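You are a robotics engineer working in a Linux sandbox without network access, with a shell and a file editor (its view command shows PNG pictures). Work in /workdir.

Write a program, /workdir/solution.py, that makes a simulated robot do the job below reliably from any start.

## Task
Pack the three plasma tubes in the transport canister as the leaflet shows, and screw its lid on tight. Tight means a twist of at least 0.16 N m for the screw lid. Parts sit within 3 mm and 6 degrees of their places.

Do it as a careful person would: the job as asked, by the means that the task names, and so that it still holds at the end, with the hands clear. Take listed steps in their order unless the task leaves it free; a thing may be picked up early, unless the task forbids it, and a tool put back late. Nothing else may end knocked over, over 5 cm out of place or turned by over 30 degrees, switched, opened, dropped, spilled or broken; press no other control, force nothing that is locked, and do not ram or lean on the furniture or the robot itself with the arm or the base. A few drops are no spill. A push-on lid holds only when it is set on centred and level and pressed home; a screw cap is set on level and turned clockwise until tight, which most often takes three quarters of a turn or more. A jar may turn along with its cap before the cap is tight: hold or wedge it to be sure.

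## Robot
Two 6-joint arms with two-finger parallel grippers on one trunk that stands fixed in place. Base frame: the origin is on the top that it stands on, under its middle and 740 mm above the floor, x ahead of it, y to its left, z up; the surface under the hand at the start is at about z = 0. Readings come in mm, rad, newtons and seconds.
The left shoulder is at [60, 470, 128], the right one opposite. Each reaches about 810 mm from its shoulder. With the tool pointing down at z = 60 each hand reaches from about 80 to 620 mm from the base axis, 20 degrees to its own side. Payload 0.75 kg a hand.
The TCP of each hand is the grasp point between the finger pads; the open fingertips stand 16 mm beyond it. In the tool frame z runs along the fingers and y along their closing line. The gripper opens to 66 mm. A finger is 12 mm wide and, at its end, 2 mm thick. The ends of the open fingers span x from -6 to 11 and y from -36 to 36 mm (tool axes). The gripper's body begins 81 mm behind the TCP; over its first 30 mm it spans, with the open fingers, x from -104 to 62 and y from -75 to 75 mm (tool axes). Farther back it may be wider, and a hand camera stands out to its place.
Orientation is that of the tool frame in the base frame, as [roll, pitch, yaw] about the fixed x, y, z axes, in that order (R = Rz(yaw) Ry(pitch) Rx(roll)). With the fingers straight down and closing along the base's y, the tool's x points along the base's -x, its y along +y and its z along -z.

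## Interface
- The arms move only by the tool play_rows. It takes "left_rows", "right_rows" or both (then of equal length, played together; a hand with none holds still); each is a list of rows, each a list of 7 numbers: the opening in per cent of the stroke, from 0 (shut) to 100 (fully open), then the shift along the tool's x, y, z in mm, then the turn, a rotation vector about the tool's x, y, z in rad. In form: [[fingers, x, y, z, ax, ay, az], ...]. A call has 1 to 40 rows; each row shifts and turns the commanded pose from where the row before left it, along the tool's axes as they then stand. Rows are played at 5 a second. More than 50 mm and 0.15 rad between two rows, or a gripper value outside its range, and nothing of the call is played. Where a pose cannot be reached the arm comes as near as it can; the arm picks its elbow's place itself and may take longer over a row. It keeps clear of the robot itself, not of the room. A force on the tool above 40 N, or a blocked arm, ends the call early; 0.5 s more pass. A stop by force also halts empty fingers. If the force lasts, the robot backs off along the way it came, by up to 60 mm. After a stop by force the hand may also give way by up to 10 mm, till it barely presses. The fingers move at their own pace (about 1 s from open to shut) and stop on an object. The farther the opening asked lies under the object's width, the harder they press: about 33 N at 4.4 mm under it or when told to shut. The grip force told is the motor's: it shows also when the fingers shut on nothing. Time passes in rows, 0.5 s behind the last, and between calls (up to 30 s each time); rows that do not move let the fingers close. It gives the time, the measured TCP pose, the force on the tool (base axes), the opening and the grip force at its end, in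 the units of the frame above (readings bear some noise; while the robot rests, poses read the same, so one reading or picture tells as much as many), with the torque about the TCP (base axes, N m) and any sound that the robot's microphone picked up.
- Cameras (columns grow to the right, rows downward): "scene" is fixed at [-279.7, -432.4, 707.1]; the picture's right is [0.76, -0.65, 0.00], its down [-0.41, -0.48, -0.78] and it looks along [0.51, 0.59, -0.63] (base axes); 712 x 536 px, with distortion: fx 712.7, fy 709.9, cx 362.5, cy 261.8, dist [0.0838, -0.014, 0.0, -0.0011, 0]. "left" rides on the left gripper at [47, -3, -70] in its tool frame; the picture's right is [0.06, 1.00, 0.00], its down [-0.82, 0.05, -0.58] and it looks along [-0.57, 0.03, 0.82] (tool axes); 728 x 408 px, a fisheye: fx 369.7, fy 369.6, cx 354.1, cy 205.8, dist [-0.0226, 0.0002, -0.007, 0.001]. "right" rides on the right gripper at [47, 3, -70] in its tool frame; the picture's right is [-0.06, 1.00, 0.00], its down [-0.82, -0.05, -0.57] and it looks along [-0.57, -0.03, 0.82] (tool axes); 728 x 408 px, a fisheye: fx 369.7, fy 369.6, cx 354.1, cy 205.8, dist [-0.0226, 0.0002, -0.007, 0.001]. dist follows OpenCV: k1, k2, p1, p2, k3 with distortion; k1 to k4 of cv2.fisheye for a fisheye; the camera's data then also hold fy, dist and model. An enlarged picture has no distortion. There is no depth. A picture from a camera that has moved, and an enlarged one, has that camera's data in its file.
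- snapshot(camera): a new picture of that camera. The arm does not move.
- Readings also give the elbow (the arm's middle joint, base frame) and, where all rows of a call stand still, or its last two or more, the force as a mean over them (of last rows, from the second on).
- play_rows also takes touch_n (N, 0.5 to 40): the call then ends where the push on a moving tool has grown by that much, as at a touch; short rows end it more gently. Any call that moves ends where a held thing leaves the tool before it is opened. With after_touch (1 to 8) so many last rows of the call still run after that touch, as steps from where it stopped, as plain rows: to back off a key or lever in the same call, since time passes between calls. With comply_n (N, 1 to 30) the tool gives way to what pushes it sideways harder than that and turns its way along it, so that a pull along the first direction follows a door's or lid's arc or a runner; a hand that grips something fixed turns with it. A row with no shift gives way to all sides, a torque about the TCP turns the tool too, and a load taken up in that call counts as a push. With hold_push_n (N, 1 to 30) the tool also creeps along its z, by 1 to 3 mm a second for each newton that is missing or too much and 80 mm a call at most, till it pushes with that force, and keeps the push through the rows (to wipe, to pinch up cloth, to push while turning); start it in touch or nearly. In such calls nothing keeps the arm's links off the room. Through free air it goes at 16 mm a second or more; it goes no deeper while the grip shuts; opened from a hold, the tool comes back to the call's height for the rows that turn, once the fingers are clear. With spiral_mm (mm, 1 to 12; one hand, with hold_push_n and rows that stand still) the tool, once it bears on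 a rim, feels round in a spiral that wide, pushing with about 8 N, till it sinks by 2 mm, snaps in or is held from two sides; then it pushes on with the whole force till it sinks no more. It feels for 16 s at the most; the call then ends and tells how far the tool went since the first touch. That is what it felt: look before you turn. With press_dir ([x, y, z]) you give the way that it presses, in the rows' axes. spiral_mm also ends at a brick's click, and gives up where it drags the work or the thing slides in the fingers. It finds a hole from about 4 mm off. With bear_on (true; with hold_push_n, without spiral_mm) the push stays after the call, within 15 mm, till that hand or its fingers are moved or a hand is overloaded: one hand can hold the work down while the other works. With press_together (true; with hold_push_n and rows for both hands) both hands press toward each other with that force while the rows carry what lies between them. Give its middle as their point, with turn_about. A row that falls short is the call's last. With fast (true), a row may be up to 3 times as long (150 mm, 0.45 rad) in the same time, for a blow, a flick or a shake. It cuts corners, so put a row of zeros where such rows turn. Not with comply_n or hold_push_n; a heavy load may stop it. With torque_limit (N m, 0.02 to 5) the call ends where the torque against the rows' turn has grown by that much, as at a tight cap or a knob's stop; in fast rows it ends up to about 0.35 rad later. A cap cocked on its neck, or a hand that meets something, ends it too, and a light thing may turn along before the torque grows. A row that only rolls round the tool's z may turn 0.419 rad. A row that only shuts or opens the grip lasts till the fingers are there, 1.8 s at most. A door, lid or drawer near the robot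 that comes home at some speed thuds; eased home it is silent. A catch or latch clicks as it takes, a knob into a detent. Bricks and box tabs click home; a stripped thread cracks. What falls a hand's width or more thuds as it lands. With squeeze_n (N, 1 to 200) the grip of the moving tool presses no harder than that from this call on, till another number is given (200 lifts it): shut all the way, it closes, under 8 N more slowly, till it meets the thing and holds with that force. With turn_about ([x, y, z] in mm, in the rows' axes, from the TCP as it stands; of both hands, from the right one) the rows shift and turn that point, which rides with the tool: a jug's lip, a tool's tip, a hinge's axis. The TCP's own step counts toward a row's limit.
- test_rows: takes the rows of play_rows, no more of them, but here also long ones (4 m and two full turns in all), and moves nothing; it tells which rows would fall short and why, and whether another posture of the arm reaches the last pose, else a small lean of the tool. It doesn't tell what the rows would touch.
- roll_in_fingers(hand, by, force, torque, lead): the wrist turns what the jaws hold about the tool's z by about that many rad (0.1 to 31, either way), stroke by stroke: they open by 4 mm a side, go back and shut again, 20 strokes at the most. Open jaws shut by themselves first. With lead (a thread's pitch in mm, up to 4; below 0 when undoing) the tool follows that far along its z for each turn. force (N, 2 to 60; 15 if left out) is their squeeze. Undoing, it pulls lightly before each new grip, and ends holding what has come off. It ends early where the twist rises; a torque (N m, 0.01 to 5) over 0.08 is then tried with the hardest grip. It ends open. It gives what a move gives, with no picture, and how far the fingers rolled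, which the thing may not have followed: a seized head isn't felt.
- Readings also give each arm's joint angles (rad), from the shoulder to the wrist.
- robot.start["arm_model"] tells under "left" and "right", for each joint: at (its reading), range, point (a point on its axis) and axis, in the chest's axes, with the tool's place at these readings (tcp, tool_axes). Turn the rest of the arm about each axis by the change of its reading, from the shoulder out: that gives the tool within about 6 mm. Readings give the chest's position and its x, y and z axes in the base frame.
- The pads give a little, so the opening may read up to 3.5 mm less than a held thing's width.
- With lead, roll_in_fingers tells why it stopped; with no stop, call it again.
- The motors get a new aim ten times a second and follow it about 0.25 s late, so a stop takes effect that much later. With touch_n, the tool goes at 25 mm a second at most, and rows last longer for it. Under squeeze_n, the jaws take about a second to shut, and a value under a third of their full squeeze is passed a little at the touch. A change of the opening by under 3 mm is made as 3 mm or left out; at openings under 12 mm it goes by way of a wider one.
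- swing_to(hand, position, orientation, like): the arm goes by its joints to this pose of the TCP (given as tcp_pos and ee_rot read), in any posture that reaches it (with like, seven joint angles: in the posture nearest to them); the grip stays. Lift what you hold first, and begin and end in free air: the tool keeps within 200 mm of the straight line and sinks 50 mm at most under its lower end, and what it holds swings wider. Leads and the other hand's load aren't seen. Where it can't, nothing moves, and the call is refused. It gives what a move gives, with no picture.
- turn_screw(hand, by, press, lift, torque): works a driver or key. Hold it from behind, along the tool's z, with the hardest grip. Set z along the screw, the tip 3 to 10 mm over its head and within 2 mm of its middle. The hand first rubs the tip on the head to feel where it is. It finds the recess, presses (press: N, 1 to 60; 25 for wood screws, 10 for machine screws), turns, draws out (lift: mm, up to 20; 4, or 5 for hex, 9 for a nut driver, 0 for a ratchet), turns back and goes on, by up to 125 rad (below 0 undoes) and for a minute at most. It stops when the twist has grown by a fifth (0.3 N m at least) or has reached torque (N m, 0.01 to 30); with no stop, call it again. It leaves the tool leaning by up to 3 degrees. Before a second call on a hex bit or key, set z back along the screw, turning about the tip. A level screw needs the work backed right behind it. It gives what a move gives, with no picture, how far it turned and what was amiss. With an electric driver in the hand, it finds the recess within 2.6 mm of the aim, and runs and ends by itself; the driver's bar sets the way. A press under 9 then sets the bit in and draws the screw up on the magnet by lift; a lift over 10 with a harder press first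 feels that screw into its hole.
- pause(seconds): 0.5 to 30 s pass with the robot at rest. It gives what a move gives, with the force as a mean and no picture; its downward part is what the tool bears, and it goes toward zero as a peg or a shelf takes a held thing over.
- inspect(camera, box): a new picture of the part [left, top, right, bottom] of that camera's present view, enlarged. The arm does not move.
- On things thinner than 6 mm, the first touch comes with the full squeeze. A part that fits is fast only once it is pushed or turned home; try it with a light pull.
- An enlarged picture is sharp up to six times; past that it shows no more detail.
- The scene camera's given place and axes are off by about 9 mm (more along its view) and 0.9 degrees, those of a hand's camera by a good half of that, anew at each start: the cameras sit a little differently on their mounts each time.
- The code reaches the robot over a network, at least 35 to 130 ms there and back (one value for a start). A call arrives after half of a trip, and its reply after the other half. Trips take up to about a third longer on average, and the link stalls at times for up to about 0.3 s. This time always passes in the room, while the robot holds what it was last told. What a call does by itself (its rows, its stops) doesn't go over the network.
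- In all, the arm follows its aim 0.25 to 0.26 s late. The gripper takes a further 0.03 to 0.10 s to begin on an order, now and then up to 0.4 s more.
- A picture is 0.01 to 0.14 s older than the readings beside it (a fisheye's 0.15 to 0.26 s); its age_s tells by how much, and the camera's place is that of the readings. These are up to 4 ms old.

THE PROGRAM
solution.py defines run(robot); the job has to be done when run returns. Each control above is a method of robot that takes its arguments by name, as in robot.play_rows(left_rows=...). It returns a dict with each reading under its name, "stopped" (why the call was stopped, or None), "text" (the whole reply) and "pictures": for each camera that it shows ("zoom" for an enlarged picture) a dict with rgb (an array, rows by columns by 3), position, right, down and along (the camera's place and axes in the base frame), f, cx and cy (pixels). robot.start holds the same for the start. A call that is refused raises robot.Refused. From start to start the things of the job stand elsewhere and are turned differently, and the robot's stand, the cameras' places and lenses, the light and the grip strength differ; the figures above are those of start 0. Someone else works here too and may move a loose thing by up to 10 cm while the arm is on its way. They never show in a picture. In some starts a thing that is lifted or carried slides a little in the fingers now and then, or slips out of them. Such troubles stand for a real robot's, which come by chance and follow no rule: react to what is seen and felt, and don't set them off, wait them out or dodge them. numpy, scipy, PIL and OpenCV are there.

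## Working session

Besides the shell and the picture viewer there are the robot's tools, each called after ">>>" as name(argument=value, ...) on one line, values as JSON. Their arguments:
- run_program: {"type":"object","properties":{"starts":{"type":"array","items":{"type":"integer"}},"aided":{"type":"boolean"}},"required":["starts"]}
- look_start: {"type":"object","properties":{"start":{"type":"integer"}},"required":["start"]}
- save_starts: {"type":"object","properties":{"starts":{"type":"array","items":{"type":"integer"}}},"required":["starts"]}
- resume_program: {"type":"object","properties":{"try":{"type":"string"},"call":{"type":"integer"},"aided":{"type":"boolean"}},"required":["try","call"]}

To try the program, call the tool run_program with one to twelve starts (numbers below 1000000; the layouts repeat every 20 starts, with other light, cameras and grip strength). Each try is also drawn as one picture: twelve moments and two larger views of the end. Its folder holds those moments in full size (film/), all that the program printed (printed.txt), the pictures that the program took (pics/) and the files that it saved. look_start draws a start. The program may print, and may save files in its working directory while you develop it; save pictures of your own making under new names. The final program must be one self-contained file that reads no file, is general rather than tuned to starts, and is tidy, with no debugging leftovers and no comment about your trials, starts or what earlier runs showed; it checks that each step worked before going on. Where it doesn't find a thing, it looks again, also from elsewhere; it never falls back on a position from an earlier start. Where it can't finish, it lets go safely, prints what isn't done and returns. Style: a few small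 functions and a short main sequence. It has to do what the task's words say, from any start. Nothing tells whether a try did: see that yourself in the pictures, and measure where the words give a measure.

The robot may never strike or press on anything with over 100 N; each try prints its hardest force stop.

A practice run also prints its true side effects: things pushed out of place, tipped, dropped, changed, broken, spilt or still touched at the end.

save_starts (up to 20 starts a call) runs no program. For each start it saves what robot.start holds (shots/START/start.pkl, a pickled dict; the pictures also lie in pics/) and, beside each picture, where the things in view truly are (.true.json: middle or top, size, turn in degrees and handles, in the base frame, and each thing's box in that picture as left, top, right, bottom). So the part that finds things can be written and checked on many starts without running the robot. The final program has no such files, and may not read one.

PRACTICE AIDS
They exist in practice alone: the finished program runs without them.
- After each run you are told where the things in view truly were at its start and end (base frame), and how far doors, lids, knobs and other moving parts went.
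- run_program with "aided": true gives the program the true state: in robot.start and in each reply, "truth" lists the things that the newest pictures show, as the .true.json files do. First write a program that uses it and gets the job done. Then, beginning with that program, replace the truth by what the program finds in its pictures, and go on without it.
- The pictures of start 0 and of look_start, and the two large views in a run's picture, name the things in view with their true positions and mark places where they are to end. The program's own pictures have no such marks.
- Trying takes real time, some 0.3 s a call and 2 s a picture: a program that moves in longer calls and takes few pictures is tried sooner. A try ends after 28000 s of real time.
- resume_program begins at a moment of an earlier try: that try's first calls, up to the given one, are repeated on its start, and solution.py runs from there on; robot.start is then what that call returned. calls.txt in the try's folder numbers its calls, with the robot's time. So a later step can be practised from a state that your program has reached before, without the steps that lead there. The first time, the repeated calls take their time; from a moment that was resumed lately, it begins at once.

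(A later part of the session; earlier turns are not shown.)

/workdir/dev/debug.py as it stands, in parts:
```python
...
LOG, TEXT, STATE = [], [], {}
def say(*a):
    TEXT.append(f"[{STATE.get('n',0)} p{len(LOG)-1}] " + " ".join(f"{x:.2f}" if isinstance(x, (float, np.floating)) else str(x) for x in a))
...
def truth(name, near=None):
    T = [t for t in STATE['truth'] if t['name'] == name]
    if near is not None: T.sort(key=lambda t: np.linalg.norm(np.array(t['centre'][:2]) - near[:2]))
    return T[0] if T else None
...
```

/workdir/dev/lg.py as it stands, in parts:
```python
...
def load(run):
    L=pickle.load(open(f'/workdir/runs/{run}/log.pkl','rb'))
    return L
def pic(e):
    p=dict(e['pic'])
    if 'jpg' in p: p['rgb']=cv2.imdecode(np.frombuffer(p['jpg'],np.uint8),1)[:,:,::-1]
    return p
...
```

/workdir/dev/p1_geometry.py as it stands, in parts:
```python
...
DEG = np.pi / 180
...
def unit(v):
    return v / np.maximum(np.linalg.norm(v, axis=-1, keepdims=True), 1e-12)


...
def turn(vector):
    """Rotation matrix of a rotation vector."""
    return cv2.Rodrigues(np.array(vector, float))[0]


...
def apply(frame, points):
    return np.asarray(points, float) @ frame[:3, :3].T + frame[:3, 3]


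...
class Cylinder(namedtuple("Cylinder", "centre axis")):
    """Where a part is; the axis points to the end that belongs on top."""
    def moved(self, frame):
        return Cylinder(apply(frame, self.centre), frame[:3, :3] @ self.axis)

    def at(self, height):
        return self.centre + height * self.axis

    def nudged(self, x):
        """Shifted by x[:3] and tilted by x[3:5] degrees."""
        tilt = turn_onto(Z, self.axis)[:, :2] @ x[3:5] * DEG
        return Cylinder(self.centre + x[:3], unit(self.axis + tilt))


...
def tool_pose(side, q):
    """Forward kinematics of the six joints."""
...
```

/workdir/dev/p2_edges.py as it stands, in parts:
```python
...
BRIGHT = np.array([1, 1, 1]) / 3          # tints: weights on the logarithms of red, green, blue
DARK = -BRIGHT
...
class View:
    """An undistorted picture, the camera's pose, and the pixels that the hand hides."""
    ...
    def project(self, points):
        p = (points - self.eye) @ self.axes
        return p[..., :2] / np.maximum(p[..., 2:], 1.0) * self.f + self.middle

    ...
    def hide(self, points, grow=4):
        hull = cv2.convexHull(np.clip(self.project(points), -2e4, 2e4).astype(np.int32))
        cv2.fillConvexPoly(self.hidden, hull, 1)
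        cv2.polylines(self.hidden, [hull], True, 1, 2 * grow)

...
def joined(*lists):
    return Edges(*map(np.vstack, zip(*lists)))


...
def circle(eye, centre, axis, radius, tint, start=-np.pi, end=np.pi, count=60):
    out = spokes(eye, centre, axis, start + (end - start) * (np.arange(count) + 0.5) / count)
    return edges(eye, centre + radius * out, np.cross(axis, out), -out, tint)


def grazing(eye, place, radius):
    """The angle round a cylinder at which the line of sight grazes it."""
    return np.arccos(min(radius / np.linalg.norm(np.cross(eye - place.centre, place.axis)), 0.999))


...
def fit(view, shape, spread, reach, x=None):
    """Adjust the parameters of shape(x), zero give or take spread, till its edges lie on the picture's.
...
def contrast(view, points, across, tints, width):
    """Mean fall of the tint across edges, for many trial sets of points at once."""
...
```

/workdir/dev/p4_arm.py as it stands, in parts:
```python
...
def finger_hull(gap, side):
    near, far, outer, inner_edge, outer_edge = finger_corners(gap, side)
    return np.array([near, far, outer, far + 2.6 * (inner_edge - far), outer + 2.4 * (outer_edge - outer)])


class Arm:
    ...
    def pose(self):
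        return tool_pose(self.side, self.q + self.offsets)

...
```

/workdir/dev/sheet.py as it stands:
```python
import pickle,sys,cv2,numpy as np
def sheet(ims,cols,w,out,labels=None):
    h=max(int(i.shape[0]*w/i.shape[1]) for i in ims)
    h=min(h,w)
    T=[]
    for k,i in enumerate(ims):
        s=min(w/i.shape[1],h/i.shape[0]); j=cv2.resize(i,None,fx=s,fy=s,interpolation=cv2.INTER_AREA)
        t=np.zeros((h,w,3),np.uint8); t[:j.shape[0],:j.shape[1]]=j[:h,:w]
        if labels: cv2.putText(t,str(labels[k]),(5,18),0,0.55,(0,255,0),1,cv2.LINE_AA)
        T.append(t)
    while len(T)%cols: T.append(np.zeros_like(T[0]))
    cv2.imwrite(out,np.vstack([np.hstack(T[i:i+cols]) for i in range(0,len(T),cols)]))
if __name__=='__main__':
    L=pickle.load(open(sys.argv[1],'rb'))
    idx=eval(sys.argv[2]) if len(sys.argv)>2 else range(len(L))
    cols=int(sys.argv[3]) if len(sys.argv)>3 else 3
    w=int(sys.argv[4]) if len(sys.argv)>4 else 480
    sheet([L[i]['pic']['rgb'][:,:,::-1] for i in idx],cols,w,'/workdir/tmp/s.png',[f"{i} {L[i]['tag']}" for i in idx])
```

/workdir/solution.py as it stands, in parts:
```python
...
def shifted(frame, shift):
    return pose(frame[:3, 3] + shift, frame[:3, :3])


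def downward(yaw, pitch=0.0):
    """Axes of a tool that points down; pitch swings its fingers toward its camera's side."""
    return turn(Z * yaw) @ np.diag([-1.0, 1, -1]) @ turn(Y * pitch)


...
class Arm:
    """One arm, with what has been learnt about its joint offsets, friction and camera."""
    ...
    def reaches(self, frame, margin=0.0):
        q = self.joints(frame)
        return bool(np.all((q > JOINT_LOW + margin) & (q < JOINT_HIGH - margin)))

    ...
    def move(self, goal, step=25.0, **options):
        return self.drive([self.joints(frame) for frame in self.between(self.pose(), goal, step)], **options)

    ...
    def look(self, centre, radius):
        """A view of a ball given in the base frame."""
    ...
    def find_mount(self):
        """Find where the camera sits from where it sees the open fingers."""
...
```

View /workdir/tmp/s.png

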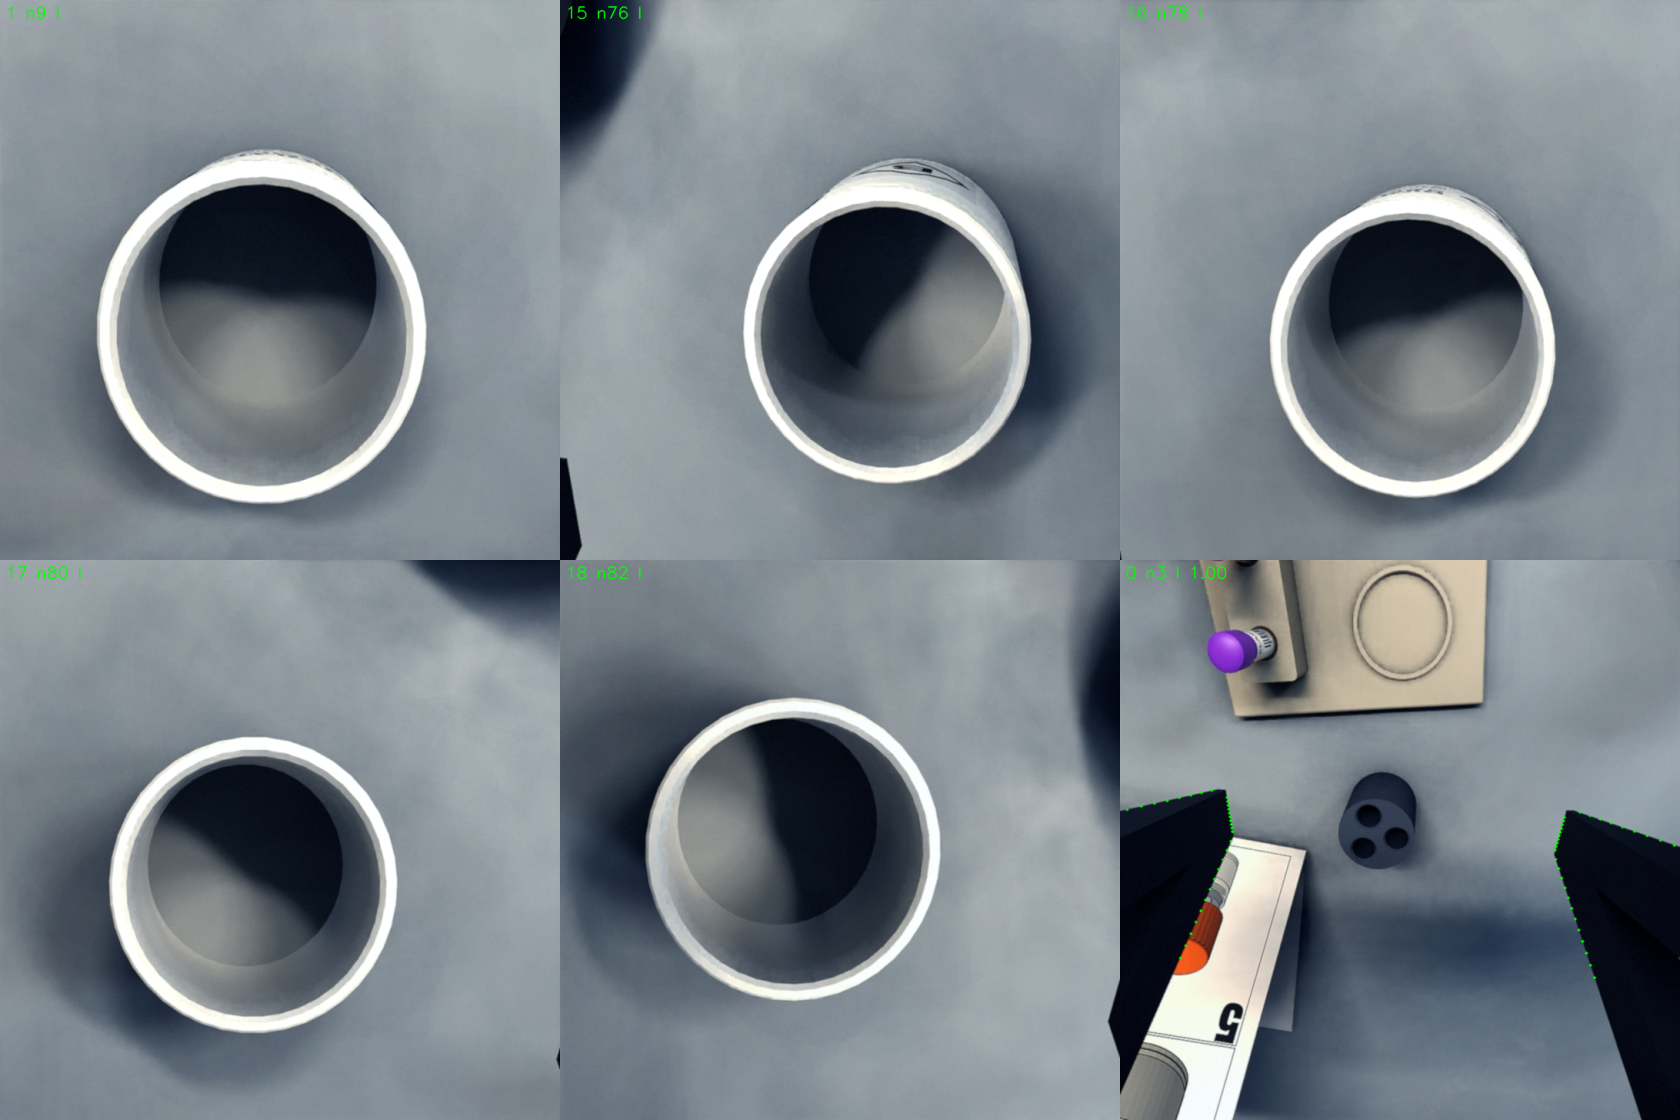

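```bash
cd /workdir && cat > dev/core.py <<'EOF'
# dev: load the library parts into one namespace
import glob,pickle,sys
sys.path.insert(0,'/workdir/dev')
for f in sorted(glob.glob('/workdir/dev/p[0-9]_*.py')):
    exec(compile(open(f).read(),f,'exec'),globals())
import lg
np.set_printoptions(precision=2, suppress=True, linewidth=200)
def view_of(e,side=None):
    v=View(lg.pic(e),e['tool']@e['mount'])
    for s in (1,-1): v.hide(apply(e['tool'],finger_hull(e['gap'],s)))
    return v
def tr(e,name): return [t for t in e['truth'] if t['name']==name]
def show(v,models,gain=True):
    im=v.rgb[:,:,::-1].copy()
    if gain: im*=np.clip(170/np.percentile(im,90),1,3)
    im=np.clip(im,0,255).astype(np.uint8)
    for m,c in zip(models,[(0,255,0),(0,0,255),(255,0,0),(255,255,0),(0,255,255)]*9):
        for u,w in v.project(m.points if hasattr(m,'points') else m):
            if abs(u)<5000 and abs(w)<5000: cv2.circle(im,(int(u*8),int(w*8)),10,c,-1,cv2.LINE_AA,3)
    return im
EOF
cat > tmp/can1.py <<'EOF'
exec(open('/workdir/dev/core.py').read())
for run in ('009_start16','009_start0'):
  L=lg.load(run)
  for e in L[1:]:
    v=view_of(e); c=np.array(tr(e,'transport canister')[0]['centre'])+[0,0,31]
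    def sh(x):
        p=Cylinder(c,Z).nudged(np.r_[x[:5]])
        lim=grazing(v.eye,p,26.5)
        return joined(circle(v.eye,p.at(0),p.axis,26.5,BRIGHT,lim+0.3,2*np.pi-lim-0.3),circle(v.eye,p.at(-1),p.axis,23.4+x[5],DARK))
    trials=np.mgrid[-25:25.1,-25:25.1,-8:8.1:4].reshape(3,-1).T
    m=sh(np.zeros(6))
    s=contrast(v,m.points+trials[:,None],unit((m.normals@v.axes)[:,:2]),m.tints,5)
    r=fit(v,sh,[30,30,30,5,5,1],8,np.r_[trials[s.argmax()],0,0,0])
    print(r.x,round(r.share,2),round(s.max(),2), 'tcp', e['tool'][:3,3]-np.array(e['read']['left_tcp_pos']))
EOF
python3 tmp/can1.py
```

```text
[ 7.69 -3.08 -0.28 -2.93 -0.95  0.16] 1.0 0.88 tcp [ 0.32 -0.42  0.24]
[ 7.59 -3.29 -0.41 -2.85 -0.92  0.16] 1.0 0.84 tcp [ 0.28 -0.86  0.  ]
[ 6.59 -3.03 -1.03 -2.79 -1.05  0.14] 1.0 0.85 tcp [ 0.12 -0.42  0.07]
[ 7.29 -3.62  0.3  -2.84 -0.9   0.19] 1.0 0.74 tcp [ 0.12 -0.71 -0.06]
[ 6.82 -4.55  0.17 -3.16 -0.85  0.21] 1.0 0.72 tcp [ 0.28 -1.11 -0.21]
[ 7.03 -3.47  0.   -2.88 -0.84  0.17] 1.0 0.78 tcp [-0.1  -0.68  0.11]
[ 7.21 -3.25 -0.86 -2.79 -1.03  0.16] 1.0 0.87 tcp [ 0.27 -0.68  0.03]
[ 7.5  -2.83 -1.19 -2.95 -0.77  0.13] 1.0 0.83 tcp [ 0.12 -0.66 -0.18]
[ 7.09 -3.29 -0.41 -2.73 -0.96  0.17] 1.0 0.86 tcp [ 0.06 -0.64 -0.02]
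[ 7.54 -3.46 -0.24 -2.73 -0.9   0.18] 1.0 0.81 tcp [ 0.2  -0.71  0.02]
[ 7.39 -3.46  0.58 -2.86 -0.83  0.16] 1.0 0.77 tcp [ 0.26 -0.74  0.35]
[ 6.99 -3.13 -0.36 -2.81 -0.94  0.16] 1.0 0.87 tcp [-0.1  -0.76  0.18]
[ 7.49 -3.21 -0.37 -2.79 -0.99  0.17] 1.0 0.82 tcp [-0.07 -0.71  0.09]
[ 7.26 -3.4  -0.42 -2.73 -0.89  0.16] 1.0 0.82 tcp [-0.2  -0.87  0.28]
[ 9.87 -3.55 -0.53 -3.48 -1.    0.2 ] 0.98 0.85 tcp [ 0.33 -0.67  0.22]
[ 9.61 -2.93 -0.26 -3.21 -1.27  0.17] 1.0 0.88 tcp [ 0.06 -0.6   0.29]
[ 7.97 -0.55 -3.56 -2.81 -0.97  0.1 ] 1.0 0.84 tcp [ 0.16 -0.77 -0.19]
[ 7.18 -2.47 -2.43 -2.8  -1.19  0.15] 0.94 0.8 tcp [-0.02 -0.86 -0.13]
[-11.48  -8.75   2.29   3.79   2.54   0.03] 1.0 0.73 tcp [ 0.04 -0.32 -0.03]
[-11.36  -8.7    2.02   3.92   2.65   0.06] 1.0 0.75 tcp [ 0.01 -0.57 -0.02]
[-11.09  -8.68   2.72   3.17   2.58   0.04] 1.0 0.67 tcp [-0.02 -0.4   0.16]
[-11.59  -8.69   1.27   3.98   2.54   0.08] 1.0 0.81 tcp [-0.03 -0.6  -0.24]
[-10.93  -8.14   1.26   3.85   2.52   0.16] 1.0 0.76 tcp [ 0.24 -0.49  0.47]
[-11.06  -8.38   1.79   4.17   2.55   0.15] 0.99 0.76 tcp [ 0.07 -0.33  0.23]
[-11.    -8.73   2.4    3.78   2.47   0.04] 1.0 0.76 tcp [ 0.3  -0.35 -0.11]
[-11.09  -8.77   2.57   3.64   2.55   0.03] 1.0 0.74 tcp [ 0.26 -0.46  0.07]
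[-10.91  -8.54   2.51   3.83   2.55   0.05] 1.0 0.74 tcp [ 0.32 -0.46  0.18]
[-11.38  -9.34   2.02   3.86   2.76   0.07] 1.0 0.69 tcp [ 0.01 -0.92  0.12]
[-10.91  -8.8    2.01   4.02   2.65   0.11] 1.0 0.84 tcp [ 0.12 -0.76  0.16]
[-10.88  -8.74   1.93   3.94   2.57   0.07] 1.0 0.83 tcp [ 0.55 -0.56 -0.07]
[-11.16  -8.69   2.04   3.92   2.6    0.08] 1.0 0.81 tcp [ 0.31 -0.54  0.09]
[-10.97  -8.88   2.5    3.8    2.61   0.05] 1.0 0.76 tcp [ 0.48 -0.58  0.02]
[-11.7   -9.19   2.35   3.33   2.3    0.04] 0.98 0.79 tcp [ 0.12 -0.45  0.38]
[-12.12  -9.01   2.11   3.76   2.2    0.08] 1.0 0.82 tcp [ 0.11 -0.17 -0.02]
[-10.79 -10.82   4.39   3.09   2.57   0.  ] 1.0 0.8 tcp [ 0.62  0.09 -0.12]
[-10.25 -11.09   5.01   2.69   2.96   0.04] 0.99 0.77 tcp [-0.13 -0.18  0.17]
```

```bash
cd /workdir && cat > tmp/can2.py <<'EOF'
exec(open('/workdir/dev/core.py').read())
for run in ('009_start16','009_start0'):
  L=lg.load(run); S=[]
  for e in L[1:]:
    v=view_of(e); c=np.array(tr(e,'transport canister')[0]['centre'])+[0,0,31]
    def sh(x):
        p=Cylinder(c,Z).nudged(np.r_[x[:5]])
        lim=grazing(v.eye,p,26.5)
        return joined(circle(v.eye,p.at(0),p.axis,26.5,BRIGHT,lim+0.3,2*np.pi-lim-0.3),circle(v.eye,p.at(-1),p.axis,23.5,DARK))
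    trials=np.mgrid[-25:25.1,-25:25.1,-8:8.1:4].reshape(3,-1).T
    m=sh(np.zeros(5))
    s=contrast(v,m.points+trials[:,None],unit((m.normals@v.axes)[:,:2]),m.tints,5)
    r=fit(v,sh,[30,30,30,5,5],8,np.r_[trials[s.argmax()],0,0])
    S.append((e['q'],Cylinder(c,Z).nudged(r.x).moved(np.linalg.inv(e['tool']))))
  for ms in (0.01,0.5):
   for sel in (range(18),[0,14,15,16,17]):
    def res(x,sel):
        T=pose([0,0,16])@pose([0,0,0],turn(x[9:12]*DEG))@pose([0,0,-16])
        o=[]
        for i in sel:
            q,ring=S[i]
            seen=ring.moved(tool_pose(-1,q+x[:6]*DEG)@T)
            o.append(np.r_[seen.centre-x[6:9],seen.axis[:2]/DEG])
        return np.array(o)
    f=lambda x: np.r_[x[:6]/[1.5,.7,.7,3,2.5,1.5],(x[8]-62)/3,x[9:]/ms,(res(x,sel)/[.3,.3,.5,.2,.2]).ravel()]
    r=least_squares(f,np.r_[np.zeros(6),c,0,0,0])
    R=res(r.x,range(18))
    print(run,ms,len(sel),r.x[:6],r.x[6:9]-c,r.x[9:],'rms',np.sqrt((R**2).mean(0)))
  print(R)
EOF
python3 tmp/can2.py
```

```text
009_start16 0.01 18 [-0.    0.08  0.21  3.1  -0.68 -0.09] [-6.87 -8.21 -1.4 ] [ 0. -0.  0.] rms [0.44 0.31 0.41 0.16 0.13]
009_start16 0.01 5 [-0.    0.21  0.14  3.3  -0.53 -1.58] [-7.41 -8.   -2.21] [ 0. -0.  0.] rms [0.68 0.33 0.42 0.28 0.18]
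009_start16 0.5 18 [-0.    0.24 -0.08  3.2  -0.12  0.03] [-7.44 -7.47 -1.22] [ 0.45 -0.2  -0.  ] rms [0.3  0.32 0.41 0.11 0.09]
009_start16 0.5 5 [ 0.    0.24 -0.22  3.34  0.05 -0.85] [-7.73 -7.42 -0.63] [ 0.4  -0.17  0.09] rms [0.52 0.31 0.44 0.23 0.11]
[[-0.27  0.1   0.34  0.16  0.03]
 [-0.28 -0.1   0.15  0.26  0.05]
 [-0.88  0.02  0.13  0.23 -0.01]
 [-0.56 -0.19  0.5   0.23 -0.01]
 [-0.59 -0.87  0.28 -0.04 -0.  ]
 [-0.71 -0.12  0.38  0.2   0.11]
 [-0.53 -0.09  0.03  0.3  -0.  ]
 [-0.33  0.22 -0.34  0.15  0.26]
 [-0.68 -0.07  0.22  0.28 -0.01]
 [-0.39 -0.21  0.29  0.32  0.09]
 [-0.43 -0.22  1.17  0.25  0.1 ]
 [-0.86  0.06  0.29  0.29  0.01]
 [-0.53 -0.01  0.15  0.28  0.01]
 [-0.63 -0.23  0.23  0.3  -0.01]
 [ 0.26 -0.5   0.29  0.17 -0.04]
 [ 0.2  -0.12  0.37  0.07 -0.2 ]
 [ 0.    0.66 -0.92  0.    0.29]
 [-0.2  -0.14 -0.1  -0.17  0.  ]]
009_start0 0.01 18 [-0.    0.11  0.32 -4.34  1.04  1.66] [ 7.22  3.17 -1.46] [-0. -0. -0.] rms [0.31 0.3  0.28 0.28 0.16]
009_start0 0.01 5 [-0.    0.11  0.36 -4.03  0.88  1.56] [ 6.08  2.4  -1.74] [ 0. -0. -0.] rms [0.33 0.29 0.25 0.42 0.25]
009_start0 0.5 18 [-0.    0.11 -0.03 -3.88  1.38  0.49] [5.56 2.75 0.27] [-0.09 -0.51 -0.05] rms [0.27 0.28 0.23 0.23 0.16]
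009_start0 0.5 5 [-0.    0.08  0.08 -3.7   1.23  0.21] [ 4.77  2.5  -0.08] [-0.06 -0.42 -0.02] rms [0.27 0.26 0.22 0.38 0.18]
[[-0.29  0.    0.08  0.43  0.18]
 [-0.41 -0.12  0.04  0.44  0.24]
 [-0.55  0.13  0.    0.4   0.08]
 [-0.42 -0.28 -0.32  0.41  0.17]
 [-0.28 -0.29  0.37  0.24  0.2 ]
 [-0.18  0.08  0.21  0.54  0.17]
 [-0.18  0.02 -0.18  0.38 -0.01]
 [-0.11  0.22 -0.13 -0.06  0.19]
 [-0.05  0.16  0.15  0.37  0.1 ]
 [-0.02 -0.58  0.03  0.34  0.37]
 [-0.25 -0.32  0.1   0.43  0.23]
 [ 0.15  0.03 -0.31  0.45  0.08]
 [-0.06  0.02 -0.01  0.38  0.19]
 [ 0.18 -0.01  0.16  0.38  0.16]
 [ 0.47 -0.36  0.17 -0.02  0.17]
 [ 0.17  0.15 -0.04  0.21 -0.09]
 [-0.09  0.48 -0.48  0.17  0.04]
 [-0.25 -0.28  0.27 -0.6  -0.25]]
```

```bash
cd /workdir && cat > dev/build.sh <<'EOF'
#!/bin/bash
# build.sh main.py [final]
cd /workdir
if [ "$2" = final ]; then cat dev/p[0-9]_*.py $1 > solution.py; else cat dev/p[0-9]_*.py $1 dev/debug.py > solution.py; fi
python3 -m py_compile solution.py && wc -l solution.py
EOF
chmod +x dev/build.sh
cat > dev/t_close.py <<'EOF'
def run(robot):
    L=Arm(robot,'left'); Rr=Arm(robot,'right')
    Rr.move(pose([200,-300,230],downward(0)))
    L.move(pose([200,250,230],downward(0)))
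    say(L.find_mount(), Rr.find_mount())
    for arm,boxes in ((L,None),(Rr,None)):
        arm.look(np.array([150,-220*arm.side,0]),260)
    T={n:np.array(truth(n)['centre']) for n in ('absorbent pad','foam insert','plasma tube')} if 0 else {}
    allt=robot.start['truth']
    for e in LOG: allt=allt+(e['truth'] or [])
    for n,arm,r in (('absorbent pad',L,36),('foam insert',L,45),('plasma tube',L,55),('screw lid',Rr,55)):
        t=[t for t in allt if t['name']==n][0]
        c=np.array(t['centre']); top=t['foot_top_z'][1]
        yaw0=np.arctan2(c[1]+470*arm.side,c[0]-60)
        for yaw,dx,h in ((yaw0,0,70),(yaw0+arm.side*-1.0,0,45),(yaw0,30,60)):
            R_=downward(yaw)
            g=pose(np.r_[c[:2],top+h]+R_[:,0]*dx,R_)
            if not arm.reaches(g): say('no reach',n); continue
            up=arm.pose(); up[2,3]=max(up[2,3],150); arm.move(up)
            arm.move(shifted(g,[0,0,max(0,150-g[2,3])])); arm.move(g)
            arm.look(c,r); LOG[-1]['tag']=n
EOF
dev/build.sh dev/t_close.py
```

```text
503 solution.py
```

>>> run_program(starts=[0,8,3], aided=true)

```text
start 0: the program ran to its end; ended at 71 s after 54 calls; force stops 0; side effects: none; picture: runs/010_start0/film.png
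truly, at the start (base frame, mm): transport canister middle [179.0, 17.0, 31.0], turned -112.0 degrees; absorbent pad middle [112.0, 249.0, 18.0], turned -91.0 degrees; foam insert middle [262.0, 267.0, 25.0], turned 132.0 degrees; plasma tube middle [110.0, 179.0, 51.0], turned -91.0 degrees; plasma tube middle [150.0, 178.0, 51.0], turned -91.0 degrees; plasma tube middle [190.0, 177.0, 51.0], turned -91.0 degrees; screw lid middle [245.0, -232.0, 30.0], turned 177.0 degrees; canister leaflet middle [429.0, -20.0, 133.0], turned -111.0 degrees; lid board middle [142.0, -187.0, 7.0], turned -99.0 degrees; tube board middle [146.0, 218.0, 19.0], turned -91.0 degrees
truly, at the end (base frame, mm): transport canister middle [179.0, 17.0, 31.0], turned -112.0 degrees; absorbent pad middle [112.0, 249.0, 18.0], turned -91.0 degrees; foam insert middle [262.0, 267.0, 25.0], turned 132.0 degrees; plasma tube middle [110.0, 179.0, 51.0], turned -91.0 degrees; plasma tube middle [150.0, 178.0, 51.0], turned -91.0 degrees; plasma tube middle [190.0, 177.0, 51.0], turned -91.0 degrees; screw lid middle [245.0, -232.0, 30.0], turned 177.0 degrees; tube board middle [146.0, 218.0, 19.0], turned -91.0 degrees; lid board middle [142.0, -187.0, 7.0], turned -99.0 degrees; canister leaflet middle [429.0, -20.0, 133.0], turned -111.0 degrees

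start 8: the program ran to its end; ended at 67 s after 54 calls; force stops 0; side effects: none; picture: runs/010_start8/film.png
truly, at the start (base frame, mm): transport canister middle [162.0, 31.0, 31.0], turned -67.0 degrees; absorbent pad middle [141.0, 259.0, 17.0], turned 109.0 degrees; foam insert middle [274.0, 290.0, 25.0], turned 178.0 degrees; plasma tube middle [64.0, 152.0, 51.0], turned -102.0 degrees; plasma tube middle [103.0, 144.0, 51.0], turned -102.0 degrees; plasma tube middle [142.0, 136.0, 51.0], turned -102.0 degrees; screw lid middle [167.0, -134.0, 30.0], turned 175.0 degrees; canister leaflet middle [452.0, -41.0, 133.0], turned -77.0 degrees; lid board middle [146.0, -223.0, 7.0], turned -95.0 degrees; tube board middle [106.0, 184.0, 19.0], turned -102.0 degrees
truly, at the end (base frame, mm): transport canister middle [162.0, 31.0, 31.0], turned -67.0 degrees; absorbent pad middle [141.0, 259.0, 17.0], turned 109.0 degrees; foam insert middle [274.0, 290.0, 25.0], turned 178.0 degrees; plasma tube middle [64.0, 152.0, 51.0], turned -102.0 degrees; plasma tube middle [103.0, 144.0, 51.0], turned -102.0 degrees; plasma tube middle [142.0, 136.0, 51.0], turned -102.0 degrees; screw lid middle [167.0, -134.0, 30.0], turned 175.0 degrees; lid board middle [146.0, -223.0, 7.0], turned -95.0 degrees; tube board middle [106.0, 184.0, 19.0], turned -102.0 degrees; canister leaflet middle [452.0, -41.0, 133.0], turned -77.0 degrees

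start 3: the program ran to its end; ended at 68 s after 54 calls; force stops 0; side effects: none; picture: runs/010_start3/film.png
truly, at the start (base frame, mm): transport canister middle [117.0, -16.0, 31.0], turned -97.0 degrees; absorbent pad middle [20.0, 264.0, 18.0], turned 94.0 degrees; foam insert middle [203.0, 276.0, 30.0], turned 45.0 degrees; plasma tube middle [63.0, 170.0, 51.0], turned -90.0 degrees; plasma tube middle [103.0, 170.0, 51.0], turned -90.0 degrees; plasma tube middle [143.0, 170.0, 51.0], turned -90.0 degrees; screw lid middle [160.0, -145.0, 38.0], turned -35.0 degrees; tube board middle [98.0, 210.0, 19.0], turned -90.0 degrees; canister leaflet middle [399.0, 15.0, 133.0], turned -106.0 degrees
truly, at the end (base frame, mm): transport canister middle [117.0, -16.0, 31.0], turned -97.0 degrees; absorbent pad middle [20.0, 264.0, 18.0], turned 94.0 degrees; foam insert middle [203.0, 276.0, 30.0], turned 45.0 degrees; plasma tube middle [63.0, 170.0, 51.0], turned -90.0 degrees; plasma tube middle [103.0, 170.0, 51.0], turned -90.0 degrees; plasma tube middle [143.0, 170.0, 51.0], turned -90.0 degrees; screw lid middle [160.0, -145.0, 38.0], turned -35.0 degrees; lid board middle [108.0, -186.0, 7.0], turned -123.0 degrees; tube board middle [98.0, 210.0, 19.0], turned -90.0 degrees; canister leaflet middle [399.0, 15.0, 133.0], turned -106.0 degrees
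```

```bash
cd /workdir && cat runs/010_start*/say.txt; python3 dev/lg.py 010_start3 "range(2,16)" 4 480; cp tmp/s.png tmp/s2.png; python3 dev/lg.py 010_start8 "[2,3,4,5,7,13,14,15]" 4 480
```

```text
[4 p1] True True
[4 p1] True True
[4 p1] True True
```

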